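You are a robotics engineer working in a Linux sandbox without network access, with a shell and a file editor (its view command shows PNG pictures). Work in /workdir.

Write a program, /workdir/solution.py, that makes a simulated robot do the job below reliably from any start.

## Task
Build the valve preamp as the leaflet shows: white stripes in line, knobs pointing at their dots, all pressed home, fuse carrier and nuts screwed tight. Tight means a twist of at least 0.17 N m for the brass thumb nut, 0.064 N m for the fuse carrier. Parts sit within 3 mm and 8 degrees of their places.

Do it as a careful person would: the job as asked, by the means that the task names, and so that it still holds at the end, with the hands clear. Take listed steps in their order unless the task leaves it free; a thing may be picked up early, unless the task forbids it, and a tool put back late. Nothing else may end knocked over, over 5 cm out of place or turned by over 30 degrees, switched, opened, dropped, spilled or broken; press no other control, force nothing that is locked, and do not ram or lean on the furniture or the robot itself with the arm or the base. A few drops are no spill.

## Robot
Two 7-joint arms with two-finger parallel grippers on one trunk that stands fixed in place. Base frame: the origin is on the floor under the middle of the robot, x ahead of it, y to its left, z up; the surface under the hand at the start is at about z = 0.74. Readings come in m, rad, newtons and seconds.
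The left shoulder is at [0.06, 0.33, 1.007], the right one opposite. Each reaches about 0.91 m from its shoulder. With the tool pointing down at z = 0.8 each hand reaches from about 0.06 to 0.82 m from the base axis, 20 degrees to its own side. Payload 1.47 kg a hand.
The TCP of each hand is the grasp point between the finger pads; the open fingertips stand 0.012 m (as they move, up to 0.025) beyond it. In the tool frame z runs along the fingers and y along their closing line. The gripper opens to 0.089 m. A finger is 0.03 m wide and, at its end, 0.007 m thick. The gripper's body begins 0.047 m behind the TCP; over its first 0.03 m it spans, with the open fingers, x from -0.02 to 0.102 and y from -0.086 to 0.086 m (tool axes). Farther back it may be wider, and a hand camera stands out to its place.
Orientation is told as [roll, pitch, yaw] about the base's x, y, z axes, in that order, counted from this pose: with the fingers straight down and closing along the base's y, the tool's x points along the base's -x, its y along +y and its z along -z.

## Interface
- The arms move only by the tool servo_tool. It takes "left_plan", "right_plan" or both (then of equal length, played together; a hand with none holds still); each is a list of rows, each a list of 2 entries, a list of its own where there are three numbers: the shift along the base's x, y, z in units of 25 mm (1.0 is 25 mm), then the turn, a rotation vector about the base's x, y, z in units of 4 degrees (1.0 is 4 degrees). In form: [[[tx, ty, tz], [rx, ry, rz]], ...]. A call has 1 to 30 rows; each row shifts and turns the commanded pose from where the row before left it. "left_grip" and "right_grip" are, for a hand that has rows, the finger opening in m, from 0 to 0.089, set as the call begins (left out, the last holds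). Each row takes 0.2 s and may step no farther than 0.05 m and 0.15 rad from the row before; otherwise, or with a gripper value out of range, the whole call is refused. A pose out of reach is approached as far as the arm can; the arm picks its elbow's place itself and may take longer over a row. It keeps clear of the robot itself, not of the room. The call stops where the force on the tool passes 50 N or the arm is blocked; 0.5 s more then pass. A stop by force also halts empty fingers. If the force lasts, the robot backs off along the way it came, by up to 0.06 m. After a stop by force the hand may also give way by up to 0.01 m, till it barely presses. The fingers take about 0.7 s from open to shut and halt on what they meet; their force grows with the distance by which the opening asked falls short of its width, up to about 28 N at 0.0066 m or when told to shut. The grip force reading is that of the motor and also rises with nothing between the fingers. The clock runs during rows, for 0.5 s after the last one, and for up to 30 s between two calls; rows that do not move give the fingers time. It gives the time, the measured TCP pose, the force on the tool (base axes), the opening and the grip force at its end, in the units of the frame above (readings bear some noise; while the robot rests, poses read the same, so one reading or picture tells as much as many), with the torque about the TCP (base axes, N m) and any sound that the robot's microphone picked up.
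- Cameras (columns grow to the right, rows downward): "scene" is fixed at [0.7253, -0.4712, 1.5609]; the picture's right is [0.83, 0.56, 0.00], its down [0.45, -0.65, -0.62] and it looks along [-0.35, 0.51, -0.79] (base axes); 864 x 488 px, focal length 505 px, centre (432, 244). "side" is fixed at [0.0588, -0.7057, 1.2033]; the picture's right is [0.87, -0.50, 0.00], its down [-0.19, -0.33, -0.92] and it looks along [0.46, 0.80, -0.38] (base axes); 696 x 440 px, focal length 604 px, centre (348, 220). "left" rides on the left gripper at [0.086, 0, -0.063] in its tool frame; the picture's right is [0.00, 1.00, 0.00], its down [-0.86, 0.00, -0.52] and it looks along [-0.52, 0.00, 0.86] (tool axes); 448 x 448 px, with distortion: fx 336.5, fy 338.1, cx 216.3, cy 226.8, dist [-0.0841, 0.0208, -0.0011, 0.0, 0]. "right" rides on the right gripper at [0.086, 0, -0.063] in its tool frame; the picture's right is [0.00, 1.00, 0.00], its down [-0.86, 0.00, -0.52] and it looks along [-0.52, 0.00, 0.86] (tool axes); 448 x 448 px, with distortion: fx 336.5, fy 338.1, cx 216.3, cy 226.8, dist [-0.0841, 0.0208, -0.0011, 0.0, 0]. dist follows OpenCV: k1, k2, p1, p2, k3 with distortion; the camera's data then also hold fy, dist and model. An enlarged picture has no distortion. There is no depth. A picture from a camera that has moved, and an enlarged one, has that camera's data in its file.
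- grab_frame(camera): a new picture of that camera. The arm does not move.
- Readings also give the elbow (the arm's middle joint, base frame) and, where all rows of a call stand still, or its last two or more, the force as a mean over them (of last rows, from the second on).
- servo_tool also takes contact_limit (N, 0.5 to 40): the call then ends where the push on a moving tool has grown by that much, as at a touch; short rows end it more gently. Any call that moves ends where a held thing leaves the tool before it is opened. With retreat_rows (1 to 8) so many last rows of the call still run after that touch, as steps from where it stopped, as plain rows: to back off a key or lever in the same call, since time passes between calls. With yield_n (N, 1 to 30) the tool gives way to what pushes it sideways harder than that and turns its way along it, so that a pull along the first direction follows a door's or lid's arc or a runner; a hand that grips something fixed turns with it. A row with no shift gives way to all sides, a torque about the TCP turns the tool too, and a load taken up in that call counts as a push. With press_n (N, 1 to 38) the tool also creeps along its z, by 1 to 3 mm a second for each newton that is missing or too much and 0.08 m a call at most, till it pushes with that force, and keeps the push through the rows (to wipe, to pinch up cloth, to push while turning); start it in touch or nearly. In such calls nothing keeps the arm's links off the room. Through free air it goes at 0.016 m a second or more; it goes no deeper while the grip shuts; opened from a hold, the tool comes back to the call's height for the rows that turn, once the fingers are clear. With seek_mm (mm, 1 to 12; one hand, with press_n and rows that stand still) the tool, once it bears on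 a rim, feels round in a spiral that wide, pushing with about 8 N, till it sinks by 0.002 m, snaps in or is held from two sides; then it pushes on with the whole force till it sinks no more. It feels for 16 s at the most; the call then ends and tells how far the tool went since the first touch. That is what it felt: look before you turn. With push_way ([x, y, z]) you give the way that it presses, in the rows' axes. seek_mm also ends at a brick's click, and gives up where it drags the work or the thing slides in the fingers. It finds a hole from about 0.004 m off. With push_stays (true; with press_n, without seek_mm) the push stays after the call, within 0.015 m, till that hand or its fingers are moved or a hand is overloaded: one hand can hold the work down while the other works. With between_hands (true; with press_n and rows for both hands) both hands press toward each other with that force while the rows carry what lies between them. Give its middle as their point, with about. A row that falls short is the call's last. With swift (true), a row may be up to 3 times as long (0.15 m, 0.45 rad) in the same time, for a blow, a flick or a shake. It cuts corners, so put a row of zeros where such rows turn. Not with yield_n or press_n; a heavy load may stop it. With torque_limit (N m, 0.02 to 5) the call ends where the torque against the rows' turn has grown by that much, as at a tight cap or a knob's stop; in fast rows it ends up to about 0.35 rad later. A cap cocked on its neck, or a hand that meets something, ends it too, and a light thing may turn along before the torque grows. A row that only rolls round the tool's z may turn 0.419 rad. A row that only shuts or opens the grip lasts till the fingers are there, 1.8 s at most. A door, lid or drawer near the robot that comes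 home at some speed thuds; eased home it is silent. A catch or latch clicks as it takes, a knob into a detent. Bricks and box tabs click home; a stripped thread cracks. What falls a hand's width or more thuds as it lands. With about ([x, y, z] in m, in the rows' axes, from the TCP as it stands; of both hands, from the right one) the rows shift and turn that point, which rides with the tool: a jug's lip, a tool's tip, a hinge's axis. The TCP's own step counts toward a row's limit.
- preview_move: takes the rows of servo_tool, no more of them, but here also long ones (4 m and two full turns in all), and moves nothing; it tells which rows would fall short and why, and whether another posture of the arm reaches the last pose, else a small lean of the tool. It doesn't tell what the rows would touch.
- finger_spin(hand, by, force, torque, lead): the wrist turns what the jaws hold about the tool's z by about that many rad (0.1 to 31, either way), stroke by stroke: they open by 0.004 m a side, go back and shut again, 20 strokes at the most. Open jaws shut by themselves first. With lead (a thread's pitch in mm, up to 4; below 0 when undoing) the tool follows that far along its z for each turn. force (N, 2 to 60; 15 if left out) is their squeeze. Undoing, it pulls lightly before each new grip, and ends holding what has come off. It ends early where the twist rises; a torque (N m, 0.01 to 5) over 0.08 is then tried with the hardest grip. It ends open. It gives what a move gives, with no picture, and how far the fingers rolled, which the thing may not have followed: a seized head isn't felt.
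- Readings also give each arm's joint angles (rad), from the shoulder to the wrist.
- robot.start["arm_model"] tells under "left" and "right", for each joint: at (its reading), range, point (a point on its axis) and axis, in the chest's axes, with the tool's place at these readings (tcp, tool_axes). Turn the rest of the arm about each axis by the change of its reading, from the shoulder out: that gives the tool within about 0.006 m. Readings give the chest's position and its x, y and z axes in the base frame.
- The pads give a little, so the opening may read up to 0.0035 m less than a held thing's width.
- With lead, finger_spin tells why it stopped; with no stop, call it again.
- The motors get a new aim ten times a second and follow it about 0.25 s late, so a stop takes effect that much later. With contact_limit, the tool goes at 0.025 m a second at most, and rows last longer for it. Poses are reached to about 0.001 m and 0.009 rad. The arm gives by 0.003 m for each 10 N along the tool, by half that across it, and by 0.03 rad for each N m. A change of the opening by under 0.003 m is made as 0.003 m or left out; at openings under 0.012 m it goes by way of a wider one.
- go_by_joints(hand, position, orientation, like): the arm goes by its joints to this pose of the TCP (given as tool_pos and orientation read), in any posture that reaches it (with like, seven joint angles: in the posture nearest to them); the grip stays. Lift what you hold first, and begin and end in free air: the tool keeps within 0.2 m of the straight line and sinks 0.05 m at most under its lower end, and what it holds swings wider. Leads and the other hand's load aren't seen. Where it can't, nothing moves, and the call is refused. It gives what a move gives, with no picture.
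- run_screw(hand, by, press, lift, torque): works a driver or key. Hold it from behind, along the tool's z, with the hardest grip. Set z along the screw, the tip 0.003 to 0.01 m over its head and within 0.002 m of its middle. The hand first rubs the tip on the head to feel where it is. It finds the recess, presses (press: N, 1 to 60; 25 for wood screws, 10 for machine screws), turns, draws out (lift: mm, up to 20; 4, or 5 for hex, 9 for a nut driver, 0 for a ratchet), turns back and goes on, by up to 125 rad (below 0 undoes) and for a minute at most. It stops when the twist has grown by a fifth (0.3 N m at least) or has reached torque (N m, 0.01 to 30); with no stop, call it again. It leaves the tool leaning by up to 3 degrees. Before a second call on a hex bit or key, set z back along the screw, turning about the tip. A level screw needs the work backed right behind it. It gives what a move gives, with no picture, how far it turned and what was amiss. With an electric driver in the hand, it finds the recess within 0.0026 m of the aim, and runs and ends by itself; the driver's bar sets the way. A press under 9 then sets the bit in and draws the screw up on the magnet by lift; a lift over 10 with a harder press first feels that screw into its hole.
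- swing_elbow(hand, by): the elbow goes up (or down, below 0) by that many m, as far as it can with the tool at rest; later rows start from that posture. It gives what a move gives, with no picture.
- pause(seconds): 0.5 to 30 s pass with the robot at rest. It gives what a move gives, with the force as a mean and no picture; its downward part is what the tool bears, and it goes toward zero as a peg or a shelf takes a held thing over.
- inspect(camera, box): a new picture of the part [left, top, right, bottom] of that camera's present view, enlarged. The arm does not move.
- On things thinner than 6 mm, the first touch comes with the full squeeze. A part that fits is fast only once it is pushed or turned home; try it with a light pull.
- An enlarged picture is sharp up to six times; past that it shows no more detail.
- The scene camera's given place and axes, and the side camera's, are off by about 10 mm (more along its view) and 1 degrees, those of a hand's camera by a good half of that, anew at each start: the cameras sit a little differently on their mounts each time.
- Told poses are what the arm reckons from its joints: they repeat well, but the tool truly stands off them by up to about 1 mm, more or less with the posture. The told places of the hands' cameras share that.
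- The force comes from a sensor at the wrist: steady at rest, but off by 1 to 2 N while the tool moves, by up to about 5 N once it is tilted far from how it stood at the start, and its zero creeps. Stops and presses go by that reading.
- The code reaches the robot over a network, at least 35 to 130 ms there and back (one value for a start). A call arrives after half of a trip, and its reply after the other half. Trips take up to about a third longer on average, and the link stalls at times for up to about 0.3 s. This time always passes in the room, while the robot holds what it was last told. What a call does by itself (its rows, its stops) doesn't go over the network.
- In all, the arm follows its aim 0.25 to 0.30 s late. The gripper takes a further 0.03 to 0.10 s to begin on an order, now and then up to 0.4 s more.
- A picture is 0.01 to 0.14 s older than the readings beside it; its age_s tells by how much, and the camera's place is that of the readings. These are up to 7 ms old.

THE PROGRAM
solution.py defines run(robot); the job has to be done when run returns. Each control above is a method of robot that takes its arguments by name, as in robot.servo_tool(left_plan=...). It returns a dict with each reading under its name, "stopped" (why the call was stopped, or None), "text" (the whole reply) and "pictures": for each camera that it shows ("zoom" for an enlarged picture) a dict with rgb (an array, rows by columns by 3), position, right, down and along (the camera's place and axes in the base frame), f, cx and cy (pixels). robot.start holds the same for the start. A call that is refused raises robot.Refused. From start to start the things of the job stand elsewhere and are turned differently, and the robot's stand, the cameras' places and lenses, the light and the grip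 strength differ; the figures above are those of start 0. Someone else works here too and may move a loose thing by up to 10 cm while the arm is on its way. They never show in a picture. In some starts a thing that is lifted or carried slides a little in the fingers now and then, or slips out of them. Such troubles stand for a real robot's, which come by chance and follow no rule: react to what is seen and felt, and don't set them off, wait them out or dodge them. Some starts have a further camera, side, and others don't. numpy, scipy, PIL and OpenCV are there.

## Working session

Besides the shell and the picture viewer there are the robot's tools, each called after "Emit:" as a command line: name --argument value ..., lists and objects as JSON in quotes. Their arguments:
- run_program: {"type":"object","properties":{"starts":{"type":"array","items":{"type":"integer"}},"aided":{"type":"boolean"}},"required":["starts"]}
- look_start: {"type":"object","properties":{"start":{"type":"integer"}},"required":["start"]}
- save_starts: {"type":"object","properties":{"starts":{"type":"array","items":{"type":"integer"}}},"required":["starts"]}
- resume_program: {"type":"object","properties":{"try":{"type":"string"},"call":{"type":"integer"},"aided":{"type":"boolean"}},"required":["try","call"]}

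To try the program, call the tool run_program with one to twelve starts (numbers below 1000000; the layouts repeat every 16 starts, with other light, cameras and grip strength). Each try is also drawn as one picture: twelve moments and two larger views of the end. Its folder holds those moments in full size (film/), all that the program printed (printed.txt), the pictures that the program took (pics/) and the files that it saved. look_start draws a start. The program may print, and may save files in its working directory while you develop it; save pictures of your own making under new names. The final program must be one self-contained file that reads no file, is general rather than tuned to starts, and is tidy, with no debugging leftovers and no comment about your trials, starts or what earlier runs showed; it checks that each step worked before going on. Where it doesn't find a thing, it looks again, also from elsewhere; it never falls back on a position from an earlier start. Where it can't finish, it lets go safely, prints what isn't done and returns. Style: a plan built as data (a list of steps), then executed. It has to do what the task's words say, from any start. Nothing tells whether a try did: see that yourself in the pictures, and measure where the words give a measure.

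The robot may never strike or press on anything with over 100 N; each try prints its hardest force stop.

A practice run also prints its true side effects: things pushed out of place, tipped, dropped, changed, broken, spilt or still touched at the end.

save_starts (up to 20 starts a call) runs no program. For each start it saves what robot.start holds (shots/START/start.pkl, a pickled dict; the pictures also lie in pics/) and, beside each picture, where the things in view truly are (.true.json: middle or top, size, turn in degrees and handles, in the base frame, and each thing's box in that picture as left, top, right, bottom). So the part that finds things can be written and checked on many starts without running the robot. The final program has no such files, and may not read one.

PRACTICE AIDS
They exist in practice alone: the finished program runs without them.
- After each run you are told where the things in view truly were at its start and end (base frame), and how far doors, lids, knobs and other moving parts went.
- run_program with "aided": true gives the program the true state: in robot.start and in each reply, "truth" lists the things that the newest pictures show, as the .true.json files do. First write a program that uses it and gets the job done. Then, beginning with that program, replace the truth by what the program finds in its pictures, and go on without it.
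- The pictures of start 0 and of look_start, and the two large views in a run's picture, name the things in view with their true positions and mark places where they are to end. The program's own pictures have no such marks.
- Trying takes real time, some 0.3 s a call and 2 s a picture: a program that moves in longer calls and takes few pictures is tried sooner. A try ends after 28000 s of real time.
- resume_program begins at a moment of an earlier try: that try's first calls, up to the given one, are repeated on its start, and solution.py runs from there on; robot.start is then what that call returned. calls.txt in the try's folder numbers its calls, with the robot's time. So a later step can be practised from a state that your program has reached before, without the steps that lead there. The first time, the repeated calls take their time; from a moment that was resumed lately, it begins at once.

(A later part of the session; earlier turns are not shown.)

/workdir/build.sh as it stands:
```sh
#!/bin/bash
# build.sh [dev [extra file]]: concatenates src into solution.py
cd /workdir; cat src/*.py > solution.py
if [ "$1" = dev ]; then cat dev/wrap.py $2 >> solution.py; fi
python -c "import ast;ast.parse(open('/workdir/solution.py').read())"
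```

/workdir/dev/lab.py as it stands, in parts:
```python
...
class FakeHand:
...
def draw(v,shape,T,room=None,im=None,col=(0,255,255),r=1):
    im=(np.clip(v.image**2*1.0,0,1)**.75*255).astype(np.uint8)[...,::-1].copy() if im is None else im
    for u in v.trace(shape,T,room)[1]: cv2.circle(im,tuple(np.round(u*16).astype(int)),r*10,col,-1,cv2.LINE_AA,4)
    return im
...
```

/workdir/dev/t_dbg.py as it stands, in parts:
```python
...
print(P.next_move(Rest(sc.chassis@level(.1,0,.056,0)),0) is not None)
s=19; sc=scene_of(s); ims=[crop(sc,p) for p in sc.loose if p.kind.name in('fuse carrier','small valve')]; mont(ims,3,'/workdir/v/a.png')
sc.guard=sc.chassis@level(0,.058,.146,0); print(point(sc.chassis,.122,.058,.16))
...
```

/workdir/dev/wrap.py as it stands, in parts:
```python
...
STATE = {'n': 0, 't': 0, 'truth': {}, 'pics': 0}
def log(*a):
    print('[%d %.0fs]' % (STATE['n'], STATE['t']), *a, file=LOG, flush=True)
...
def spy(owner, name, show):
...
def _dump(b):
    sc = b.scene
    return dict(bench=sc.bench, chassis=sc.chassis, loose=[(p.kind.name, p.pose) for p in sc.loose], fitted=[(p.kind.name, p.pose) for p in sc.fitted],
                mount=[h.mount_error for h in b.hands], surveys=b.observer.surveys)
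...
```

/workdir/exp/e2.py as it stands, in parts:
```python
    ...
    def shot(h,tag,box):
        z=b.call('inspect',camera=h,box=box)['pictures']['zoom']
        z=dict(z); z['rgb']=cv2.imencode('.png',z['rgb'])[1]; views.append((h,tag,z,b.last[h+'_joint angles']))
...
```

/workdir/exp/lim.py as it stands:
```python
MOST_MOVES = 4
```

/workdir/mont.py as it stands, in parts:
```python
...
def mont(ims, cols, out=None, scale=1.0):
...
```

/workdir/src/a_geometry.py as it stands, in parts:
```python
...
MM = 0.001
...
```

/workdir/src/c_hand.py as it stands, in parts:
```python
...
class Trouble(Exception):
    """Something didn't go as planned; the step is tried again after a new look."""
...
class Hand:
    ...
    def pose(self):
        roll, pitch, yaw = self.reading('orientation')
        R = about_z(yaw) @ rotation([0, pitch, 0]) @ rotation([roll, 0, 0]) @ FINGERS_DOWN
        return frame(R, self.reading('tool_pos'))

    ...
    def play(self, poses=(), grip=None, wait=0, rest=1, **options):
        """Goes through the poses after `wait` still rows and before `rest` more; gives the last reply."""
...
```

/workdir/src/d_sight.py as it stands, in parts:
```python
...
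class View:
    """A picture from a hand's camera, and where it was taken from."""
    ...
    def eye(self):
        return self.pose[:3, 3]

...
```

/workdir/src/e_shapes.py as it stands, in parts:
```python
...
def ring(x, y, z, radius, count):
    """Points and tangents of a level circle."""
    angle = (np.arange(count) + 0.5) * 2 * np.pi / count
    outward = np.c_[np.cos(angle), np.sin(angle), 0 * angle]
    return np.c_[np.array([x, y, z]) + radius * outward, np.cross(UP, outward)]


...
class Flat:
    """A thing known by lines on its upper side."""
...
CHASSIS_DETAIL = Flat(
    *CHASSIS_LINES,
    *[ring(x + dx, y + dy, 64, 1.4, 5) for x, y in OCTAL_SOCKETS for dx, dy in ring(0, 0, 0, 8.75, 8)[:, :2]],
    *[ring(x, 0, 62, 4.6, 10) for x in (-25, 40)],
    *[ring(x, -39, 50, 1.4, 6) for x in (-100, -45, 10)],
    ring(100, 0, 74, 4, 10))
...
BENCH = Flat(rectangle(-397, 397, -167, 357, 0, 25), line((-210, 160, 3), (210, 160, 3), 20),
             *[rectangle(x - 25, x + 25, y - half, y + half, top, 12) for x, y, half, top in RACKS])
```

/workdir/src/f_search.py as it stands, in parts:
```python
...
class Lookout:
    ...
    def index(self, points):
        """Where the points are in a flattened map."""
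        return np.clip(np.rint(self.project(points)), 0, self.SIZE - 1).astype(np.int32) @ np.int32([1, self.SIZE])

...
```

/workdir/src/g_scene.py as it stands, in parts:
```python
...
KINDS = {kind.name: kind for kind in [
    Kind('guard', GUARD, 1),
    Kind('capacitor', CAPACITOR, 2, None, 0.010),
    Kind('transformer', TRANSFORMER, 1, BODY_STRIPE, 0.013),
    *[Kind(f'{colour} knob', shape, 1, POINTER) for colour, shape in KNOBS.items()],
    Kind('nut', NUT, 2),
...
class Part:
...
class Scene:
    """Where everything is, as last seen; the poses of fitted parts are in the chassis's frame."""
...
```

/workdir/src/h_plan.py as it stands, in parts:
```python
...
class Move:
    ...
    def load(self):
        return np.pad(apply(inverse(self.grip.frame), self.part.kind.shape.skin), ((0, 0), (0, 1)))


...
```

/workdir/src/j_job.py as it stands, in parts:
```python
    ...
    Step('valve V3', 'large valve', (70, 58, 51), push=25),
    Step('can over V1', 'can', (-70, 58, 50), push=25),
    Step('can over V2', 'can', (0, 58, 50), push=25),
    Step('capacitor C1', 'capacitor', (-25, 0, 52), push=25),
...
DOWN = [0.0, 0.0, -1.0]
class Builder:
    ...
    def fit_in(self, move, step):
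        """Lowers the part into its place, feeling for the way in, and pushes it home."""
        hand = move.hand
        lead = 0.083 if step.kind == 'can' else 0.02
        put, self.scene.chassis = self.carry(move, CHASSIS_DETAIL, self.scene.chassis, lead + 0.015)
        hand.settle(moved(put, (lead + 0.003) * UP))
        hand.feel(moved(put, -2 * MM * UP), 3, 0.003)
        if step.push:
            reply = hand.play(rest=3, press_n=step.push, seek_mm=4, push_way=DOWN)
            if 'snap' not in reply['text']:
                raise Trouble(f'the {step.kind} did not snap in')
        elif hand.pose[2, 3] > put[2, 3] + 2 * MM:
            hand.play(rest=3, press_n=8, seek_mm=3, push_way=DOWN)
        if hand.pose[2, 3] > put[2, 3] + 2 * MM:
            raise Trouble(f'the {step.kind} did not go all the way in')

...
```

```bash
cd /workdir; ls runs/021_start6 | head -20; grep -v '^\[[0-9]* [0-9]*s\]     ' runs/021_start6/log.txt | cut -c1-260; grep -n -A14 'carry put' runs/021_start6/log.txt | sed -n '1,12p;60,130p' | cut -c1-260
```

```text
calls.txt
film
film.png
log.txt
pics
printed.txt
saves.pkl
solution.py
[0 0s] === STEP valve V1
[92 172s] calibrate [array([  2.2,   4.2,   2.3,   0.3,  -3.4,   1.6, -10.7]), array([-6.2, -3.1, -8.4, -4.7, -1.6, -3.6,  5.1])] [0.92, 0.94] 5.5s
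[92 172s] survey chassis (440.2 48.5 752.0 h85.8 ax -0.00 0.00 1.00) bench (485.1 75.4 752.1 h-86.3 ax -0.00 -0.00 1.00)
guard [ 507.7 -284.2  765.6] capacitor [ 458.8 -147.3  792.9] capacitor [ 528.4 -142.9  792.8] transformer [337.1 243.  768.9] red knob [ 504.1 -213.6  761.6] blue knob [ 581.3 -216.5  761.8] yellow knob [ 426.9 -215.5  761.5] nut [422.4 394.7 760.5] nut [380.
[105 242s] study small valve (431.2 291.8 754.9 h-86.6 ax -0.00 0.00 1.00) mid [431.  291.9 791.6] [0.72, 0.72] mark 0 0.081 0.5s
[105 242s] plan_move left small valve w27.4 c0.7 pick (431.1 291.8 813.7 y-56.6 l0.0,0.0) put (377.3 -17.1 861.7 y115.8 l-0.0,-0.0) hole=False 1.0s
[108 250s] check_before_pick d [-0.5 -0.2 -0.1] r [-0. -0.  0.] like 0.69 0.0s
[118 269s] held_pose d [-2.   1.6  1.2] r [-0.1 -0.9 -0. ] [0.56, 0.61] 0.0s
[119 269s] check_before_put d [ 0.   0.3 -0.2] yaw -0.02 match 0.90 0.0s
[119 269s] carry put (379.1 -17.0 862.8 y115.8 l-0.7,-0.5) 0.1s
[128 291s] === STEP valve V2
[141 331s] study small valve (570.7 300.6 755.1 h-86.6 ax -0.00 -0.00 1.00) mid [570.6 300.6 791.8] [0.74, 0.74] mark 0 0.089 1.2s
[141 331s] plan_move left small valve w27.4 c0.7 pick (570.7 300.6 813.8 y-116.6 l0.0,0.0) put (382.4 53.1 861.5 y55.8 l-0.0,-0.0) hole=False 1.8s
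[144 340s] check_before_pick d [-0.2 -0.  -0. ] r [-0. -0. -0.] like 0.68 0.0s
[152 356s] held_pose d [1.7 0.6 0.6] r [-0.  -0.4 -0. ] [0.65, 0.59] 0.0s
[153 356s] check_before_put d [ 0.2 -0.1  0. ] yaw 0.04 match 0.87 0.0s
[153 356s] carry put (384.3 54.4 862.1 y55.9 l-0.4,0.2) 0.2s
[162 377s] === STEP valve V3
[175 417s] study large valve (501.1 296.1 755.1 h-86.1 ax -0.00 0.00 1.00) mid [500.9 296.2 799.7] [0.7, 0.7] mark 0 0.069 0.5s
[175 417s] plan_move left large valve w32.8 c0.7 pick (501.0 296.2 818.8 y63.9 l0.0,0.0) put (387.6 122.7 866.6 y-124.1 l-0.0,-0.0) hole=False 1.0s
[178 426s] check_before_pick d [0.1 0.1 0. ] r [ 0. -0.  0.] like 0.71 0.0s
[187 443s] held_pose d [-1.3 -0.7 -0.1] r [-0.  -0.7 -0. ] [0.64, 0.64] 0.0s
[188 443s] check_before_put d [-0.4 -0.4 -0.1] yaw 0.02 match 0.89 0.0s
[188 443s] carry put (388.1 122.3 866.3 y-124.1 l0.6,-0.4) 0.1s
[196 473s] === STEP can over V1
[206 501s] study can (279.8 452.1 769.3 h-53.7 ax 0.61 -0.79 0.01) mid [304.9 419.2 769.8] [0.6, 0.6] mark None 0.4s
[206 501s] plan_move left can w37.6 c1.4 pick (309.6 413.0 785.6 y-52.7 l47.2,36.0) put (357.7 427.1 801.4 y-161.3 l-9.6,28.4) hole=False 2.8s
[209 512s] check_before_pick d [-0.2 -0.1 -0.1] r [-0. -0. -0.] like 0.64 0.0s
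[217 528s] held_pose d [-2.6 -0.3  1.4] r [ 0.  -1.5 -0.1] [0.75, 0.74] 0.0s
[218 528s] check_before_put d [ 0.3 -1.  -0.1] yaw 0.02 match 0.72 0.0s
[218 528s] carry put (359.7 426.4 801.7 y-161.4 l-9.2,27.0) 0.1s
[236 574s] study can (345.7 422.8 751.8 h-86.4 ax 0.00 -0.00 1.00) mid [345.7 422.7 793.2] [0.49, 0.1] mark None 0.4s
[236 574s] plan_move left can w37.6 c0.7 pick (345.7 422.7 817.3 y-101.4 l0.0,0.0) put (377.2 -17.3 867.1 y100.9 l-0.0,-0.0) hole=False 0.9s
[239 581s] check_before_pick d [ 0.2  0.1 -0.1] r [-0.  0.  0.] like 0.50 0.0s
[249 599s] held_pose d [-0.6  1.   0.6] r [-0.  -0.8 -0. ] [0.76, 0.77] 0.0s
[250 599s] check_before_put d [0.7 0.7 0.1] yaw -0.06 match 0.92 0.0s
[250 599s] carry put (378.8 -16.2 867.8 y100.8 l-0.7,-0.2) 0.1s
[259 637s] === STEP can over V2
[269 666s] study can (507.1 482.6 769.5 h-125.0 ax -0.57 -0.82 0.01) mid [483.6 448.6 769.9] [0.71, 0.71] mark None 0.6s
[269 666s] plan_move left can w37.6 c1.4 pick (479.2 442.2 785.7 y-124.6 l49.0,-33.8) put (497.4 432.7 801.4 y-86.3 l-29.9,-1.9) hole=False 3.4s
[272 676s] check_before_pick d [-0.1 -0.2 -0.1] r [-0.   0.   0.1] like 0.58 0.0s
[281 692s] held_pose d [ 0.4 -1.8  1.7] r [ 0.1  0.7 -0.2] [0.71, 0.74] 0.0s
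[282 692s] check_before_put d [-0.3 -0.  -0.2] yaw -0.00 match 0.84 0.0s
[282 692s] carry put (498.6 433.9 802.7 y-86.5 l-30.6,-2.0) 0.1s
[298 733s] study can (498.4 418.9 752.2 h-86.3 ax -0.00 -0.00 1.00) mid [498.4 418.9 793.5] [0.71, 0.49] mark None 0.3s
[298 733s] plan_move left can w37.6 c0.7 pick (498.4 418.9 817.6 y-11.3 l0.0,0.0) put (383.0 53.2 867.2 y70.8 l-0.0,-0.0) hole=False 0.8s
[301 741s] check_before_pick d [-0.6 -0.  -0.2] r [ 0. -0.  0.] like 0.38 0.0s
[309 761s] held_pose d [-1.2  1.1  0.5] r [-0.  -0.4 -0. ] [0.79, 0.8] 0.0s
[310 761s] check_before_put d [-0.2 -0.2  0.1] yaw 0.04 match 0.90 0.0s
[310 761s] carry put (383.6 51.9 867.8 y70.9 l-0.4,0.1) 0.1s
[313 786s] !!! can over V2: the can did not snap in
[382 902s] survey chassis (440.8 48.8 751.8 h85.8 ax -0.00 0.00 1.00) bench (485.1 75.4 752.1 h-86.3 ax -0.00 -0.00 1.00)
guard [ 507.9 -284.2  765.8] capacitor [ 459.  -147.4  792.9] capacitor [ 528.7 -143.   792.7] transformer [337.  240.9 768.4] red knob [ 504.3 -213.7  761.8] blue knob [ 581.4 -216.3  762.3] yellow knob [ 427.3 -215.5  761.9] nut [422.3 394.5 760.5] nut [380.
[391 947s] study can (498.0 417.4 834.8 h171.0 ax 0.00 0.00 -1.00) mid [498.  417.4 793.5] [0.28, 0.5] mark None 0.4s
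[391 947s] plan_move left can w37.6 c0.9 pick (496.8 428.9 797.6 y-84.0 l-44.8,-4.7) put (493.6 412.5 782.4 y-86.3 l44.9,2.9) hole=False 4.3s
[394 958s] check_before_pick d [-0.3 -1.3 -0.3] r [-0. -0.  0.] like 0.46 0.0s
[401 971s] held_pose d [-1.  -0.8  0.9] r [ 0.  -0.1 -0. ] [0.7, 0.7] 0.0s
[402 971s] check_before_put d [ 0.1 -1.1 -0. ] yaw 0.01 match 0.69 0.0s
[402 971s] carry put (494.5 411.6 783.9 y-86.4 l45.0,2.9) 0.1s
[419 1013s] study can (487.0 455.8 770.4 h-86.3 ax 0.07 -1.00 0.01) mid [489.8 414.5 770.7] [0.66, 0.66] mark None 0.4s
[419 1013s] plan_move left can w37.6 c0.8 pick (490.2 408.5 781.4 y-86.1 l51.4,3.5) put (494.1 406.0 799.5 y93.7 l37.9,2.4) hole=False 2.8s
[422 1022s] check_before_pick d [ 1.7 -0.2 -0.1] r [-0.  -0.  -0.3] like 0.49 0.0s
[432 1041s] held_pose d [0.3 1.  1.5] r [ 0.   0.5 -0. ] [0.74, 0.74] 0.0s
[433 1041s] check_before_put d [ 0.  -0.3 -0. ] yaw 0.02 match 0.69 0.0s
[433 1041s] carry put (495.2 404.7 800.7 y93.6 l38.4,2.5) 0.1s
[441 1060s] !!! Not done: can over V2, capacitor C1, capacitor C2, transformer T1, fuse carrier F1, knob GAIN, knob TONE, knob LEVEL, valve guard, left thumb nut, right thumb nut
72:[119 269s] carry put (379.1 -17.0 862.8 y115.8 l-0.7,-0.5) 0.1s
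73-[120 270s]     servo l 2  (379.0 -17.2 885.4 y115.5 l-0.9,-0.7) F [-0.3  0.   0.1] Mz 0.000 w 26.9 
74-[121 272s]     servo l 10 {'contact_limit': 3} (379.1 -17.1 873.6 y115.7 l-0.8,-0.6) F [-0.4  0.   0.3] Mz 0.010 w 26.9 the force on the tool changed by as much as was as
75-[122 278s]     servo l 3 {'press_n': 25, 'seek_mm': 4} (379.1 -17.8 862.5 y115.8 l-0.0,-0.6) F [0.1 0.5 0.8] Mz 0.030 w 26.9 it sank and bears again, or is held from two sides the left tool went since the first touch: [-0.0002, -0.0006, -0.0102] heard: snap
76-[123 279s]     servo l 5 {'left_grip': 0.0344} (379.1 -17.8 862.5 y115.8 l-0.0,-0.6) F [-0.2  0.   0.3] Mz 0.010 w 34.4 
77-[124 281s]     servo l 5  (378.8 -18.0 897.4 y115.8 l-0.0,-0.6) F [-0.4 -0.1  0.2] Mz 0.020 w 34.4 
78-[125 288s]     servo l 30  (339.7 483.2 1143.7 y-151.5 l-0.2,0.1) F [-0.6 -0.4  0.1] Mz 0.010 w 34.4 
79-[126 288s]     servo l 1  (339.5 483.2 1143.6 y-151.5 l-0.2,0.0) F [-0.4 -0.4  0.2] Mz 0.020 w 34.4 
80-[127 289s]     go_by l 0 {'hand': 'left'} (338.7 482.7 1144.7 y-151.5 l-0.2,0.0) F [-0.2  0.3  0.2] Mz -0.010 w 34.4 
81-[128 291s]     servo l 5 {'left_grip': 0.089} (338.9 482.5 1144.8 y-151.5 l-0.2,0.1) F [ 0.  -0.1  0.1] Mz 0.000 w 88.8 
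82-[128 291s] === STEP valve V2
83-[129 298s]     servo l 30  (527.6 303.0 936.9 y32.1 l0.3,-1.5) F [-0.7  0.2  0. ] Mz 0.010 w 88.8 
183-[230 560s]     servo l 30  (351.9 403.8 917.6 y-158.3 l0.8,0.5) F [-0.7 -0.6  0.1] Mz 0.000 w 88.8 
184-[231 564s]     servo l 13  (365.8 401.6 917.2 y140.4 l1.1,1.2) F [-0.9 -0.7  0.1] Mz 0.000 w 88.8 
185-[233 569s]     servo l 24  (347.8 454.0 917.4 y-100.0 l-2.1,0.1) F [-0.3 -1.   0.3] Mz 0.000 w 88.8 
186-[235 573s]     servo l 15  (339.2 483.0 1144.3 y-151.5 l-0.0,-0.2) F [-0.4 -0.7  0.2] Mz 0.010 w 88.8 
--
204:[250 599s] carry put (378.8 -16.2 867.8 y100.8 l-0.7,-0.2) 0.1s
205-[251 600s]     servo l 2  (378.7 -15.8 953.5 y100.9 l-0.5,-0.2) F [-0.3 -0.8  0.4] Mz 0.000 w 36.3 
206-[252 607s]     servo l 30 {'contact_limit': 3} (378.7 -16.4 868.7 y100.9 l-0.5,-0.2) F [-0.6 -0.6  1. ] Mz 0.010 w 36.3 the force on the tool changed by as much as was as
207-[253 623s]     servo l 3 {'press_n': 25, 'seek_mm': 4} (378.7 -17.1 862.9 y98.3 l0.1,0.3) F [-0.5 -1.3 -0.8] Mz 0.020 w 36.3 it sank and bears again, or is held from two sides the left tool went since the first touch: [0.0, -0.0002, -0.0057] heard: snap
208-[254 625s]     servo l 5 {'left_grip': 0.0446} (378.7 -17.1 862.9 y98.3 l0.1,0.3) F [-0.5 -1.   0.4] Mz 0.020 w 44.3 
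209-[255 627s]     servo l 5  (378.8 -17.0 898.7 y98.3 l0.1,0.3) F [-0.3 -0.8  0.3] Mz 0.010 w 44.3 
210-[256 633s]     servo l 30  (339.9 481.9 1145.1 y-151.3 l-0.1,-0.2) F [-0.7 -1.1 -0.1] Mz 0.000 w 44.3 
211-[257 634s]     servo l 1  (339.9 481.5 1145.0 y-151.3 l-0.1,-0.2) F [-0.5 -1.   0.4] Mz 0.000 w 44.3 
212-[258 635s]     go_by l 0 {'hand': 'left'} (338.5 482.7 1143.6 y-151.3 l-0.0,-0.2) F [-0.6 -0.9  0.4] Mz 0.010 w 44.3 
213-[259 637s]     servo l 5 {'left_grip': 0.089} (338.5 482.7 1143.7 y-151.3 l-0.1,-0.2) F [-0.4 -0.8  0.2] Mz 0.010 w 88.8 
214-[259 637s] === STEP can over V2
215-[260 644s]     servo l 30  (452.1 440.6 894.8 y20.2 l0.4,-1.6) F [-0.6 -0.5  0.4] Mz 0.020 w 88.8 
216-[261 645s]     servo l 2  (451.7 440.3 895.2 y20.1 l0.4,-1.6) F [-0.4 -0.8  0.4] Mz 0.020 w 88.8 
217-[263 652s]     servo l 30  (492.7 434.2 894.8 y-158.2 l1.1,0.8) F [-0.4 -0.6  0.2] Mz 0.010 w 88.8 
218-[264 655s]     servo l 13  (506.5 433.3 895.3 y140.1 l1.3,1.7) F [-0.4 -0.6  0.2] Mz 0.010 w 88.8 
--
237:[282 692s] carry put (498.6 433.9 802.7 y-86.5 l-30.6,-2.0) 0.1s
238-[283 694s]     servo l 3  (498.5 434.1 807.4 y-86.7 l-30.8,-2.1) F [-0.4 -2.   0.6] Mz 0.040 w 36.3 
239-[284 695s]     servo l 5 {'contact_limit': 2.5} (498.8 433.5 801.9 y-86.5 l-30.6,-2.0) F [-0.5 -2.   0.8] Mz 0.040 w 36.3 the force on the tool changed by as much as was as
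240-[285 697s]     servo l 5 {'left_grip': 0.0446} (498.8 433.5 801.9 y-86.5 l-30.6,-2.0) F [-0.5 -2.1  0.7] Mz 0.040 w 44.3 
241-[286 699s]     servo l 5  (498.8 433.1 836.9 y-86.5 l-30.6,-2.0) F [-0.6 -2.2  0.2] Mz 0.050 w 44.3 
242-[287 704s]     servo l 22  (338.6 481.7 1144.7 y-151.4 l-0.2,0.0) F [-0.4 -0.8  0.4] Mz 0.020 w 44.3 
243-[288 705s]     go_by l 0 {'hand': 'left'} (339.4 482.3 1143.6 y-151.3 l0.1,-0.2) F [-0.6 -0.9  0.4] Mz 0.010 w 44.3 
244-[289 707s]     servo l 5 {'left_grip': 0.089} (339.4 482.2 1144.6 y-151.3 l0.1,-0.2) F [-0.5 -0.7  0.5] Mz 0.020 w 88.8 
245-[290 714s]     servo l 30  (461.1 410.1 939.9 y31.9 l0.8,-1.6) F [-0.5 -0.8  0.4] Mz 0.020 w 88.8 
246-[291 716s]     servo l 5  (468.9 405.4 918.0 y19.7 l0.5,-1.8) F [-0.8 -0.5  0.6] Mz 0.020 w 88.8 
247-[293 721s]     servo l 24  (523.4 397.5 918.0 y140.0 l1.0,1.5) F [-0.6 -0.6  0.4] Mz 0.000 w 88.8 
248-[295 727s]     servo l 24  (503.5 447.2 918.3 y-99.7 l-1.9,0.3) F [-0.6 -0.9  0.4] Mz 0.020 w 88.8 
249-[297 731s]     servo l 18  (338.5 482.9 1144.2 y-151.6 l0.1,-0.1) F [-0.6 -0.6  0.4] Mz 0.020 w 88.8 
250-[298 733s]     go_by l 0 {'hand': 'left'} (339.1 483.0 1143.8 y-151.3 l0.0,0.0) F [-0.7 -0.3  0.4] Mz 0.010 w 88.8 
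251-[298 733s] study can (498.4 418.9 752.2 h-86.3 ax -0.00 -0.00 1.00) mid [498.4 418.9 793.5] [0.71, 0.49] mark None 0.3s
--
265:[310 761s] carry put (383.6 51.9 867.8 y70.9 l-0.4,0.1) 0.1s
266-[311 762s]     servo l 2  (383.6 51.9 953.5 y70.6 l-0.6,0.3) F [-0.6 -0.5  0.1] Mz 0.010 w 37.6 
267-[312 769s]     servo l 30 {'contact_limit': 3} (383.6 52.5 868.7 y70.9 l-0.4,0.1) F [-0.4 -0.4  0.8] Mz 0.020 w 37.6 the force on the tool changed by as much as was as
268-[313 786s]     servo l 3 {'press_n': 25, 'seek_mm': 4} (384.7 51.0 867.4 y68.2 l0.3,0.4) F [-5.3  6.3 10.4] Mz 0.020 w 37.6  the left tool went since the first touch: [0.0006, -0.0009, -0.0011]
269-[313 786s] !!! can over V2: the can did not snap in
270-[314 788s]     servo l 9 {'contact_limit': 8} (385.1 48.7 899.2 y68.3 l-0.3,0.3) F [-0.9 -0.5 -0.1] Mz 0.010 w 37.6 
271-[315 795s]     servo l 30  (445.5 245.0 875.7 y-142.6 l-0.2,0.1) F [-0.3 -0.9  0.1] Mz 0.020 w 37.6 
272-[316 800s]     servo l 23  (497.9 417.3 853.6 y-11.7 l0.1,-0.4) F [-1.  -0.4  0.2] Mz 0.000 w 37.6 
273-[317 803s]     servo l 24 {'contact_limit': 3} (498.0 417.6 816.1 y-11.8 l0.1,-0.4) F [-0.9 -0.6 -0.1] Mz 0.010 w 37.6 the force on the tool changed by as much as was as
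274-[318 805s]     servo l 5 {'left_grip': 0.0446} (497.7 416.8 816.2 y-11.8 l0.1,-0.4) F [-0.8 -0.4  0.2] Mz 0.000 w 44.3 
275-[319 806s]     servo l 5  (497.4 417.0 852.2 y-11.8 l0.1,-0.4) F [-0.9 -0.4  0.1] Mz 0.010 w 44.3 
276-[320 812s]     servo l 26  (338.4 482.1 1143.5 y-151.1 l0.3,-0.3) F [-0.8 -0.4  0.1] Mz 0.020 w 44.3 
277-[321 813s]     go_by l 0 {'hand': 'left'} (339.1 482.5 1144.5 y-151.1 l-0.1,-0.1) F [-0.7 -0.6  0.3] Mz 0.020 w 44.3 
278-[322 815s]     servo l 5 {'left_grip': 0.089} (339.2 482.5 1144.5 y-151.1 l-0.1,-0.1) F [-0.9 -0.5  0.5] Mz 0.020 w 88.8 
279-[323 822s]     servo l 30  (394.3 163.4 1130.2 y37.1 l-5.4,6.0) F [-1.3 -0.7  0.1] Mz 0.020 w 88.8 
--
320:[402 971s] carry put (494.5 411.6 783.9 y-86.4 l45.0,2.9) 0.1s
321-[403 972s]     servo l 3  (495.1 411.5 789.1 y-86.2 l45.0,2.7) F [-1.5  1.6 -0.6] Mz -0.120 w 36.3 
322-[404 973s]     servo l 2  (494.0 412.5 789.0 y-86.2 l45.0,2.7) F [-1.5  1.5 -0.5] Mz -0.110 w 36.3 
323-[405 975s]     servo l 6 {'contact_limit': 2.5} (494.4 411.0 781.9 y-86.5 l45.3,3.1) F [-1.8  1.5  0.2] Mz -0.120 w 36.3 the force on the tool changed by as much as was as
324-[406 977s]     servo l 5 {'left_grip': 0.0446} (494.5 411.0 781.9 y-86.5 l45.3,3.0) F [-1.4  1.5 -0.3] Mz -0.110 w 44.3 
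325-[407 979s]     servo l 5  (494.5 411.0 817.0 y-86.4 l45.3,3.2) F [-1.6  1.7 -0.5] Mz -0.120 w 44.3 
326-[408 984s]     servo l 22  (339.0 483.3 1144.0 y-151.3 l-0.0,0.1) F [-0.9 -0.4  0. ] Mz 0.020 w 44.3 
327-[409 985s]     go_by l 0 {'hand': 'left'} (338.7 482.3 1144.0 y-151.3 l-0.0,-0.2) F [-1.4 -0.4 -0.1] Mz 0.020 w 44.3 
328-[410 987s]     servo l 5 {'left_grip': 0.089} (338.7 482.2 1144.2 y-151.3 l-0.0,-0.2) F [-1.3 -0.3 -0.1] Mz 0.010 w 88.8 
329-[411 994s]     servo l 30  (454.7 410.1 920.0 y32.0 l0.5,-1.6) F [-1.1 -0.3  0. ] Mz 0.020 w 88.8 
330-[412 996s]     servo l 5  (463.0 404.8 896.3 y20.1 l0.5,-1.8) F [-1.  -0.5  0. ] Mz 0.020 w 88.8 
331-[414 1001s]     servo l 24  (517.1 397.0 894.6 y139.7 l1.3,1.2) F [-1.4 -0.6  0.4] Mz 0.010 w 88.8 
332-[416 1006s]     servo l 24  (499.1 449.1 894.4 y-100.1 l-2.3,-0.0) F [-0.9 -0.7 -0.1] Mz 0.020 w 88.8 
333-[418 1011s]     servo l 18  (338.7 482.2 1144.8 y-151.0 l0.4,-0.4) F [-1.  -0.4 -0.2] Mz 0.020 w 88.8 
334-[419 1013s]     go_by l 0 {'hand': 'left'} (339.0 482.9 1143.6 y-151.5 l0.1,-0.1) F [-1.  -0.6  0.1] Mz 0.020 w 88.8 
--
351:[433 1041s] carry put (495.2 404.7 800.7 y93.6 l38.4,2.5) 0.1s
352-[434 1042s]     servo l 3  (495.9 404.8 806.1 y93.4 l38.6,2.1) F [-1.6  1.7 -0.4] Mz -0.120 w 37.2 
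```

```bash
cd /workdir; ls runs/021_start6/pics | sed -n '1,3p;100,200p' | tr '\n' ' '; sed -n '228,240p' runs/021_start6/calls.txt | cut -c1-100
```

```text
000_left.json 000_left.png 000_right.json 101_zoom.png 103_zoom.json 103_zoom.png 105_zoom.json 105_zoom.png 108_zoom.json 108_zoom.png 110_zoom.json 110_zoom.png 117_zoom.json 117_zoom.png 119_zoom.json 119_zoom.png 122_zoom.json 122_zoom.png 125_zoom.json 125_zoom.png 132_zoom.json 132_zoom.png 144_zoom.json 144_zoom.png 145_zoom.json 145_zoom.png 159_zoom.json 159_zoom.png 161_zoom.json 161_zoom.png 163_zoom.json 163_zoom.png 167_zoom.json 167_zoom.png 174_zoom.json 174_zoom.png 182_zoom.json 182_zoom.png 183_zoom.json 183_zoom.png 197_zoom.json 197_zoom.png 199_zoom.json 199_zoom.png 201_zoom.json 201_zoom.png 205_zoom.json 205_zoom.png 211_zoom.json 211_zoom.png 221_zoom.json 221_zoom.png 222_zoom.json 222_zoom.png 234_zoom.json 234_zoom.png 238_zoom.json 238_zoom.png 240_zoom.json 240_zoom.png 245_zoom.json 245_zoom.png 254_zoom.json 254_zoom.png 255_zoom.json 255_zoom.png 267_zoom.json 267_zoom.png 270_zoom.json 270_zoom.png 272_zoom.json 272_zoom.png 278_zoom.json 278_zoom.png 288_zoom.json 288_zoom.png 289_zoom.json 289_zoom.png 303_zoom.json 303_zoom.png 306_zoom.json 306_zoom.png 308_zoom.json 308_zoom.png 313_zoom.json 313_zoom.png 323_zoom.json 323_zoom.png 324_zoom.json 324_zoom.png 335_zoom.json 335_zoom.png 337_zoom.json 337_zoom.png 339_zoom.json 339_zoom.png 344_zoom.json 344_zoom.png 353_zoom.json 353_zoom.png 354_zoom.json 354_zoom.png 370_zoom.json 370_zoom.png 228 553.5 s servo_tool
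229 553.6 s inspect
230 560.3 s servo_tool
231 563.5 s servo_tool
232 563.6 s inspect
233 569.0 s servo_tool
234 569.1 s inspect
235 572.9 s servo_tool
236 573.8 s go_by_joints
237 576.4 s servo_tool
238 580.8 s servo_tool
239 580.9 s inspect
240 581.9 s servo_tool
```

View /workdir/runs/021_start6/film.png

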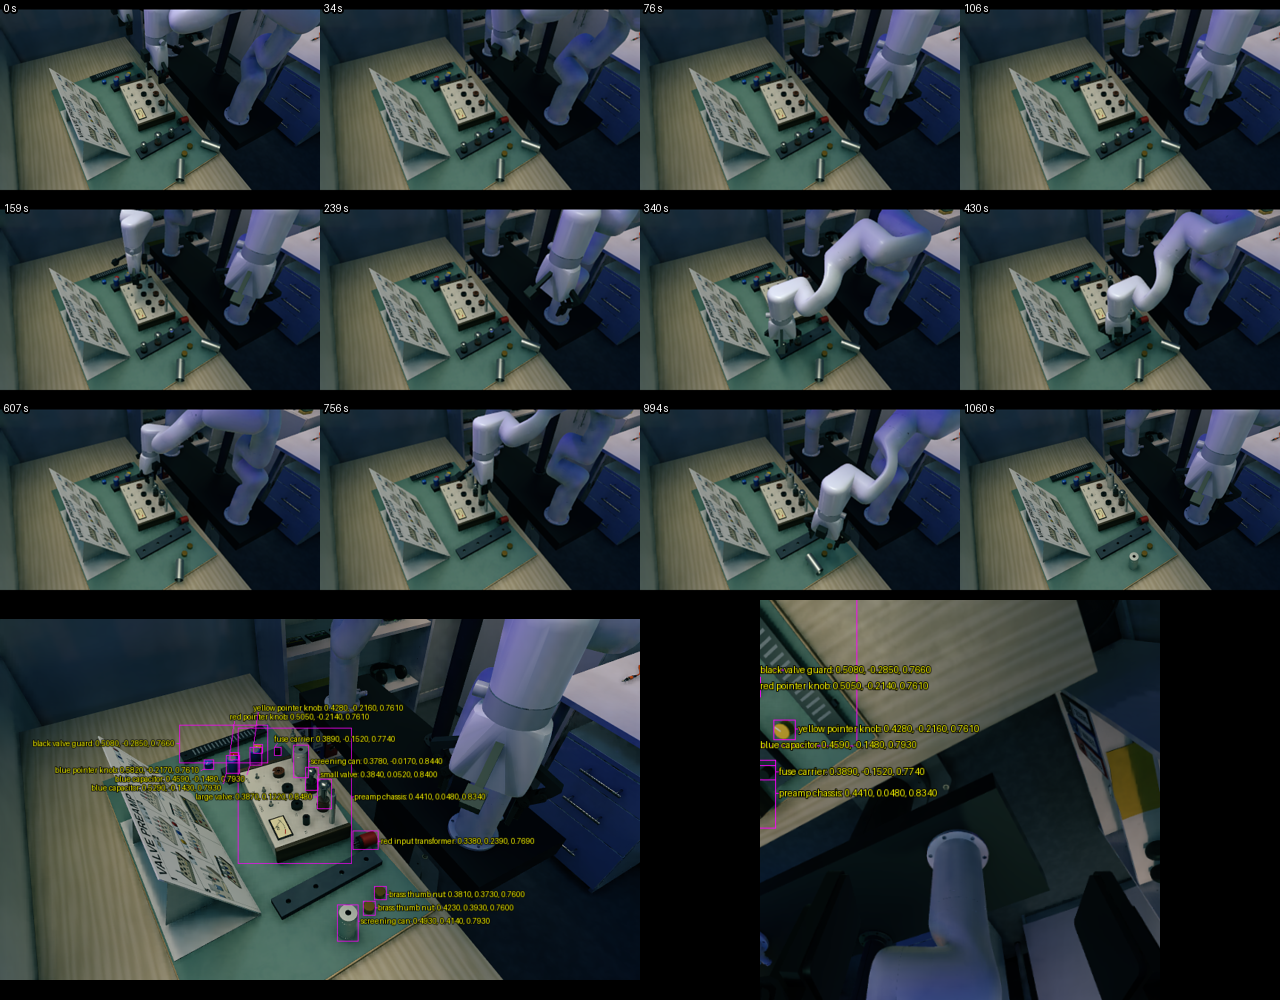

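```bash
cd /workdir; cat >> dev/wrap.py <<'E'
_VIEWS = open('views.bin', 'wb')
_view_init = View.__init__
def view_init(self, shot, hand):
    _view_init(self, shot, hand); self.n = STATE['n']
    z = {k: v for k, v in shot.items() if k != 'rgb'}; z['rgb'] = cv2.imencode('.jpg', shot['rgb'], [1, 97])[1]
    pickle.dump((self.n, hand.side, z, hand.pose, hand.opening, hand.mount_error.copy()), _VIEWS); _VIEWS.flush()
View.__init__ = view_init
_EV = open('events.bin', 'wb')
def event(tag, **k):
    pickle.dump((STATE['n'], tag, k), _EV); _EV.flush()
spy(Observer, 'study', lambda r, o, p: event('study', kind=p.kind.name, pose=p.pose, marked=p.marked))
spy(Observer, 'check_before_pick', lambda r, o, h, p: event('hover', kind=p.kind.name, pose=r))
spy(Observer, 'held_pose', lambda r, o, h, s, held: event('held', kind=[k for k in KINDS if KINDS[k].shape is s][0], pose=h.pose @ r, before=h.pose @ held))
spy(Observer, 'check_before_put', lambda r, o, h, s, T, target, p: event('base', kind='chassis' if s is CHASSIS_DETAIL else 'bench', pose=r[0]))
spy(Builder, 'advance', lambda r, b, s: event('scene', scene=_dump(b)))
spy(Observer, 'survey', lambda r, o: event('scene', scene=dict(bench=o.scene.bench, chassis=o.scene.chassis, loose=[(p.kind.name, p.pose) for p in o.scene.loose], fitted=[(p.kind.name, p.pose) for p in o.scene.fitted], mount=[h.mount_error for h in o.hands])))
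E
cat >> dev/lab.py <<'E'
def stream(f):
    f=open(f,'rb')
    while True:
        try: yield pickle.load(f)
        except Exception: return
def run_dir(r):
    r=str(r); return sorted(glob.glob(f'/workdir/runs/{r}*' if '_' in r else f'/workdir/runs/*_start{r}'))[-1]
def run_views(r,lo=0,hi=10**9):
    out={}; rows=list(stream(run_dir(r)+'/views.bin')); H={k:FakeHand(k) for k in('left','right')}
    for n,side,z,P,w,me in rows: H[side].mount_error=me
    for n,side,z,P,w,me in rows:
        if lo<=n<=hi:
            h=H[side]; h.pose=P; h.opening=w; z=dict(z,rgb=cv2.imdecode(z['rgb'],1)); v=View(z,h); v.rgb=z['rgb']; v.n=n; out[n]=v
    return out
def run_events(r): return list(stream(run_dir(r)+'/events.bin'))
def scene_from(d):
    sc=Scene(); sc.bench,sc.chassis=d['bench'],d['chassis']; sc.loose=[Part(KINDS[k],P) for k,P in d['loose']]; sc.fitted=[Part(KINDS[k],P) for k,P in d['fitted']]; return sc
def shape_named(k): return {'chassis':CHASSIS_DETAIL,'bench':BENCH}.get(k) or KINDS[k].shape
E
cat > dev/ov.py <<'E'
"ov.py RUN lo hi [scale] [cols]: montage of the views in a call range with the fitted outlines"
from lab import *
r,lo,hi=sys.argv[1],int(sys.argv[2]),int(sys.argv[3]); sc=float(sys.argv[4]) if len(sys.argv)>4 else .7
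V=run_views(r,lo,hi); E=[e for e in run_events(r) if e[1]!='scene']; ims=[]
for n,v in V.items():
    e=next((e for e in E if e[0]>=n),None); ok=e and e[0]-n<22
    im=draw(v,shape_named(e[2]['kind']),e[2]['pose']) if ok else draw(v,Flat(ring(0,0,0,1,3)),np.eye(4))
    cv2.putText(im,'%d %s'%(n,e[1] if ok else ''),(5,20),0,.6,(255,255,255),2); ims.append(im)
mont(ims,int(sys.argv[5]) if len(sys.argv)>5 else 4,'/workdir/v/a.png',sc)
E
cat > lg.sh <<'E'
#!/bin/bash
# lg.sh START [lo hi]: the log of the newest run of a start; without a range only the headlines
d=$(ls -d /workdir/runs/*_start$1 | sort | tail -1)
if [ -z "$2" ]; then grep -v '^\[[0-9]* [0-9]*s\]     ' $d/log.txt | grep -v '^guard \[' | cut -c1-200
else awk -v a=$2 -v b=$3 '{split($1,x,"["); n=x[2]+0; if (n>=a && n<=b) print}' $d/log.txt | sed -e 's/the force on the tool changed.*/TOUCH/' -e 's/it sank and bears again, or is held from two sides/SANK/' -e 's/the [a-z]* tool went since the first touch/went/' -e 's/^\(\[[0-9]*\) [0-9]*s\]  */\1] /' -e 's/servo //' -e "s/'//g" | cut -c1-210; fi
E
chmod +x lg.sh
python - <<'E'
s=open('/workdir/src/j_job.py').read()
a=s.index("        if step.push:\n"); b=s.index("        if hand.pose[2, 3] > put[2, 3] + 2 * MM:\n            raise")
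s=s[:a]+'''        heard = ''
        if hand.pose[2, 3] > put[2, 3] + 2 * MM:
            heard = hand.play(rest=3, press_n=step.push or 8, seek_mm=4, push_way=DOWN)['text']
        if step.push and 'snap' not in heard and hand.pose[2, 3] < put[2, 3] + 3 * MM:
            heard = hand.play(rest=8, press_n=step.push, push_way=DOWN)['text']
        if step.push and 'snap' not in heard:
            raise Trouble(f'the {step.kind} did not snap in')
'''+s[b:]
s=s.replace("'can', (-70, 58, 50)","'can', (-70, 58, 51)").replace("'can', (0, 58, 50)","'can', (0, 58, 51)")
open('/workdir/src/j_job.py','w').write(s)
E
./build.sh dev exp/lim.py
```

```text
(no output)
```

Emit:
run_program --starts '[6,4]' --aided true

```text
start 6: the program ran to its end; ended at 1059 s after 438 calls; force stops 0; side effects: none; picture: runs/022_start6/film.png
truly, at the start (base frame, m): preamp chassis middle [0.441, 0.048, 0.834], turned 86.0 degrees; black valve guard middle [0.508, -0.285, 0.766], turned 4.0 degrees; small valve middle [0.432, 0.291, 0.791], turned -86.0 degrees; small valve middle [0.571, 0.3, 0.791], turned -86.0 degrees; large valve middle [0.501, 0.296, 0.799], turned -86.0 degrees; red input transformer middle [0.338, 0.242, 0.769], turned -92.0 degrees; blue capacitor middle [0.459, -0.148, 0.793], turned -86.0 degrees; screening can middle [0.302, 0.415, 0.771], turned 129.0 degrees; brass thumb nut middle [0.381, 0.373, 0.76], turned 8.0 degrees; blue capacitor middle [0.529, -0.143, 0.793], turned -86.0 degrees; screening can middle [0.482, 0.45, 0.771], turned 58.0 degrees; brass thumb nut middle [0.423, 0.393, 0.76], turned 75.0 degrees; fuse carrier middle [0.389, -0.152, 0.774], turned -86.0 degrees; red pointer knob middle [0.505, -0.214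, 0.761], turned -4.0 degrees; blue pointer knob middle [0.582, -0.217, 0.761], turned -41.0 degrees; yellow pointer knob middle [0.427, -0.216, 0.761], turned -69.0 degrees
truly, at the end (base frame, m): preamp chassis middle [0.441, 0.048, 0.834], turned 86.0 degrees; black valve guard middle [0.508, -0.285, 0.766], turned 4.0 degrees; small valve middle [0.378, -0.017, 0.84], turned 84.0 degrees; small valve middle [0.384, 0.053, 0.84], turned 86.0 degrees; large valve middle [0.389, 0.122, 0.848], turned 86.0 degrees; red input transformer middle [0.337, 0.24, 0.769], turned -96.0 degrees; blue capacitor middle [0.439, 0.023, 0.831], turned 146.0 degrees; screening can middle [0.378, -0.017, 0.844], turned -50.0 degrees; brass thumb nut middle [0.381, 0.373, 0.76], turned 8.0 degrees; blue capacitor middle [0.444, 0.088, 0.831], turned 146.0 degrees; screening can middle [0.383, 0.053, 0.844], turned 177.0 degrees; brass thumb nut middle [0.423, 0.393, 0.76], turned 75.0 degrees; fuse carrier middle [0.389, -0.152, 0.774], turned -86.0 degrees; red pointer knob middle [0.505, -0.214, 0.761], turned -4.0 degrees; blue pointer knob middle [0.582, -0.217, 0.761], turned -41.0 degrees; yellow pointer knob middle [0.428, -0.216, 0.761], turned -69.0 degrees
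transformer T1: the right hand fell short
transformer T1: the chassis is not to be seen
transformer T1: the chassis is not to be seen
transformer T1: the chassis is not to be seen
Not done: transformer T1, fuse carrier F1, knob GAIN, knob TONE, knob LEVEL, valve guard, left thumb nut, right thumb nut

start 4: the program ran to its end; ended at 1426 s after 585 calls; force stops 0; side effects: none; picture: runs/022_start4/film.png
truly, at the start (base frame, m): preamp chassis middle [0.513, 0.005, 0.834], turned 91.0 degrees; black valve guard middle [0.506, -0.392, 0.766], turned 0.0 degrees; small valve middle [0.47, 0.188, 0.791], turned -90.0 degrees; small valve middle [0.61, 0.187, 0.791], turned -90.0 degrees; large valve middle [0.54, 0.188, 0.799], turned -90.0 degrees; red input transformer middle [0.37, 0.011, 0.769], turned -135.0 degrees; blue capacitor middle [0.467, -0.252, 0.793], turned -90.0 degrees; screening can middle [0.658, 0.283, 0.771], turned -150.0 degrees; brass thumb nut middle [0.367, 0.287, 0.76], turned 30.0 degrees; blue capacitor middle [0.537, -0.252, 0.793], turned -90.0 degrees; screening can middle [0.404, 0.341, 0.771], turned -93.0 degrees; brass thumb nut middle [0.5, 0.322, 0.76], turned 35.0 degrees; fuse carrier middle [0.417, -0.176, 0.761], turned 55.0 degrees; red pointer knob middle [0.496, -0.345, 0.761], turned -2.0 degrees; blue pointer knob middle [0.555, -0.322, 0.761], turned 132.0 degrees; yellow pointer knob middle [0.35, -0.335, 0.761], turned 131.0 degrees
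truly, at the end (base frame, m): preamp chassis middle [0.513, 0.005, 0.834], turned 91.0 degrees; black valve guard middle [0.506, -0.392, 0.766], turned 0.0 degrees; small valve middle [0.456, -0.066, 0.84], turned 89.0 degrees; small valve middle [0.456, 0.004, 0.839], turned 89.0 degrees; large valve middle [0.455, 0.074, 0.848], turned 89.0 degrees; red input transformer middle [0.37, 0.01, 0.769], turned -135.0 degrees; blue capacitor middle [0.467, -0.252, 0.793], turned -90.0 degrees; screening can middle [0.456, -0.066, 0.844], turned -76.0 degrees; brass thumb nut middle [0.367, 0.287, 0.76], turned 30.0 degrees; blue capacitor middle [0.537, -0.252, 0.793], turned -90.0 degrees; screening can middle [0.44, 0.277, 0.793], turned 106.0 degrees; brass thumb nut middle [0.5, 0.322, 0.76], turned 35.0 degrees; fuse carrier middle [0.417, -0.176, 0.761], turned 55.0 degrees; red pointer knob middle [0.496, -0.345, 0.761], turned -2.0 degrees; blue pointer knob middle [0.555, -0.322, 0.761], turned 132.0 degrees; yellow pointer knob middle [0.35, -0.335, 0.761], turned 131.0 degrees
valve V1: the small valve did not snap in
valve V1: the small valve did not snap in
can over V1: the left hand fell short
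can over V1: the can did not snap in
Not done: can over V1, can over V2, capacitor C1, capacitor C2, transformer T1, fuse carrier F1, knob GAIN, knob TONE, knob LEVEL, valve guard, left thumb nut, right thumb nut
```

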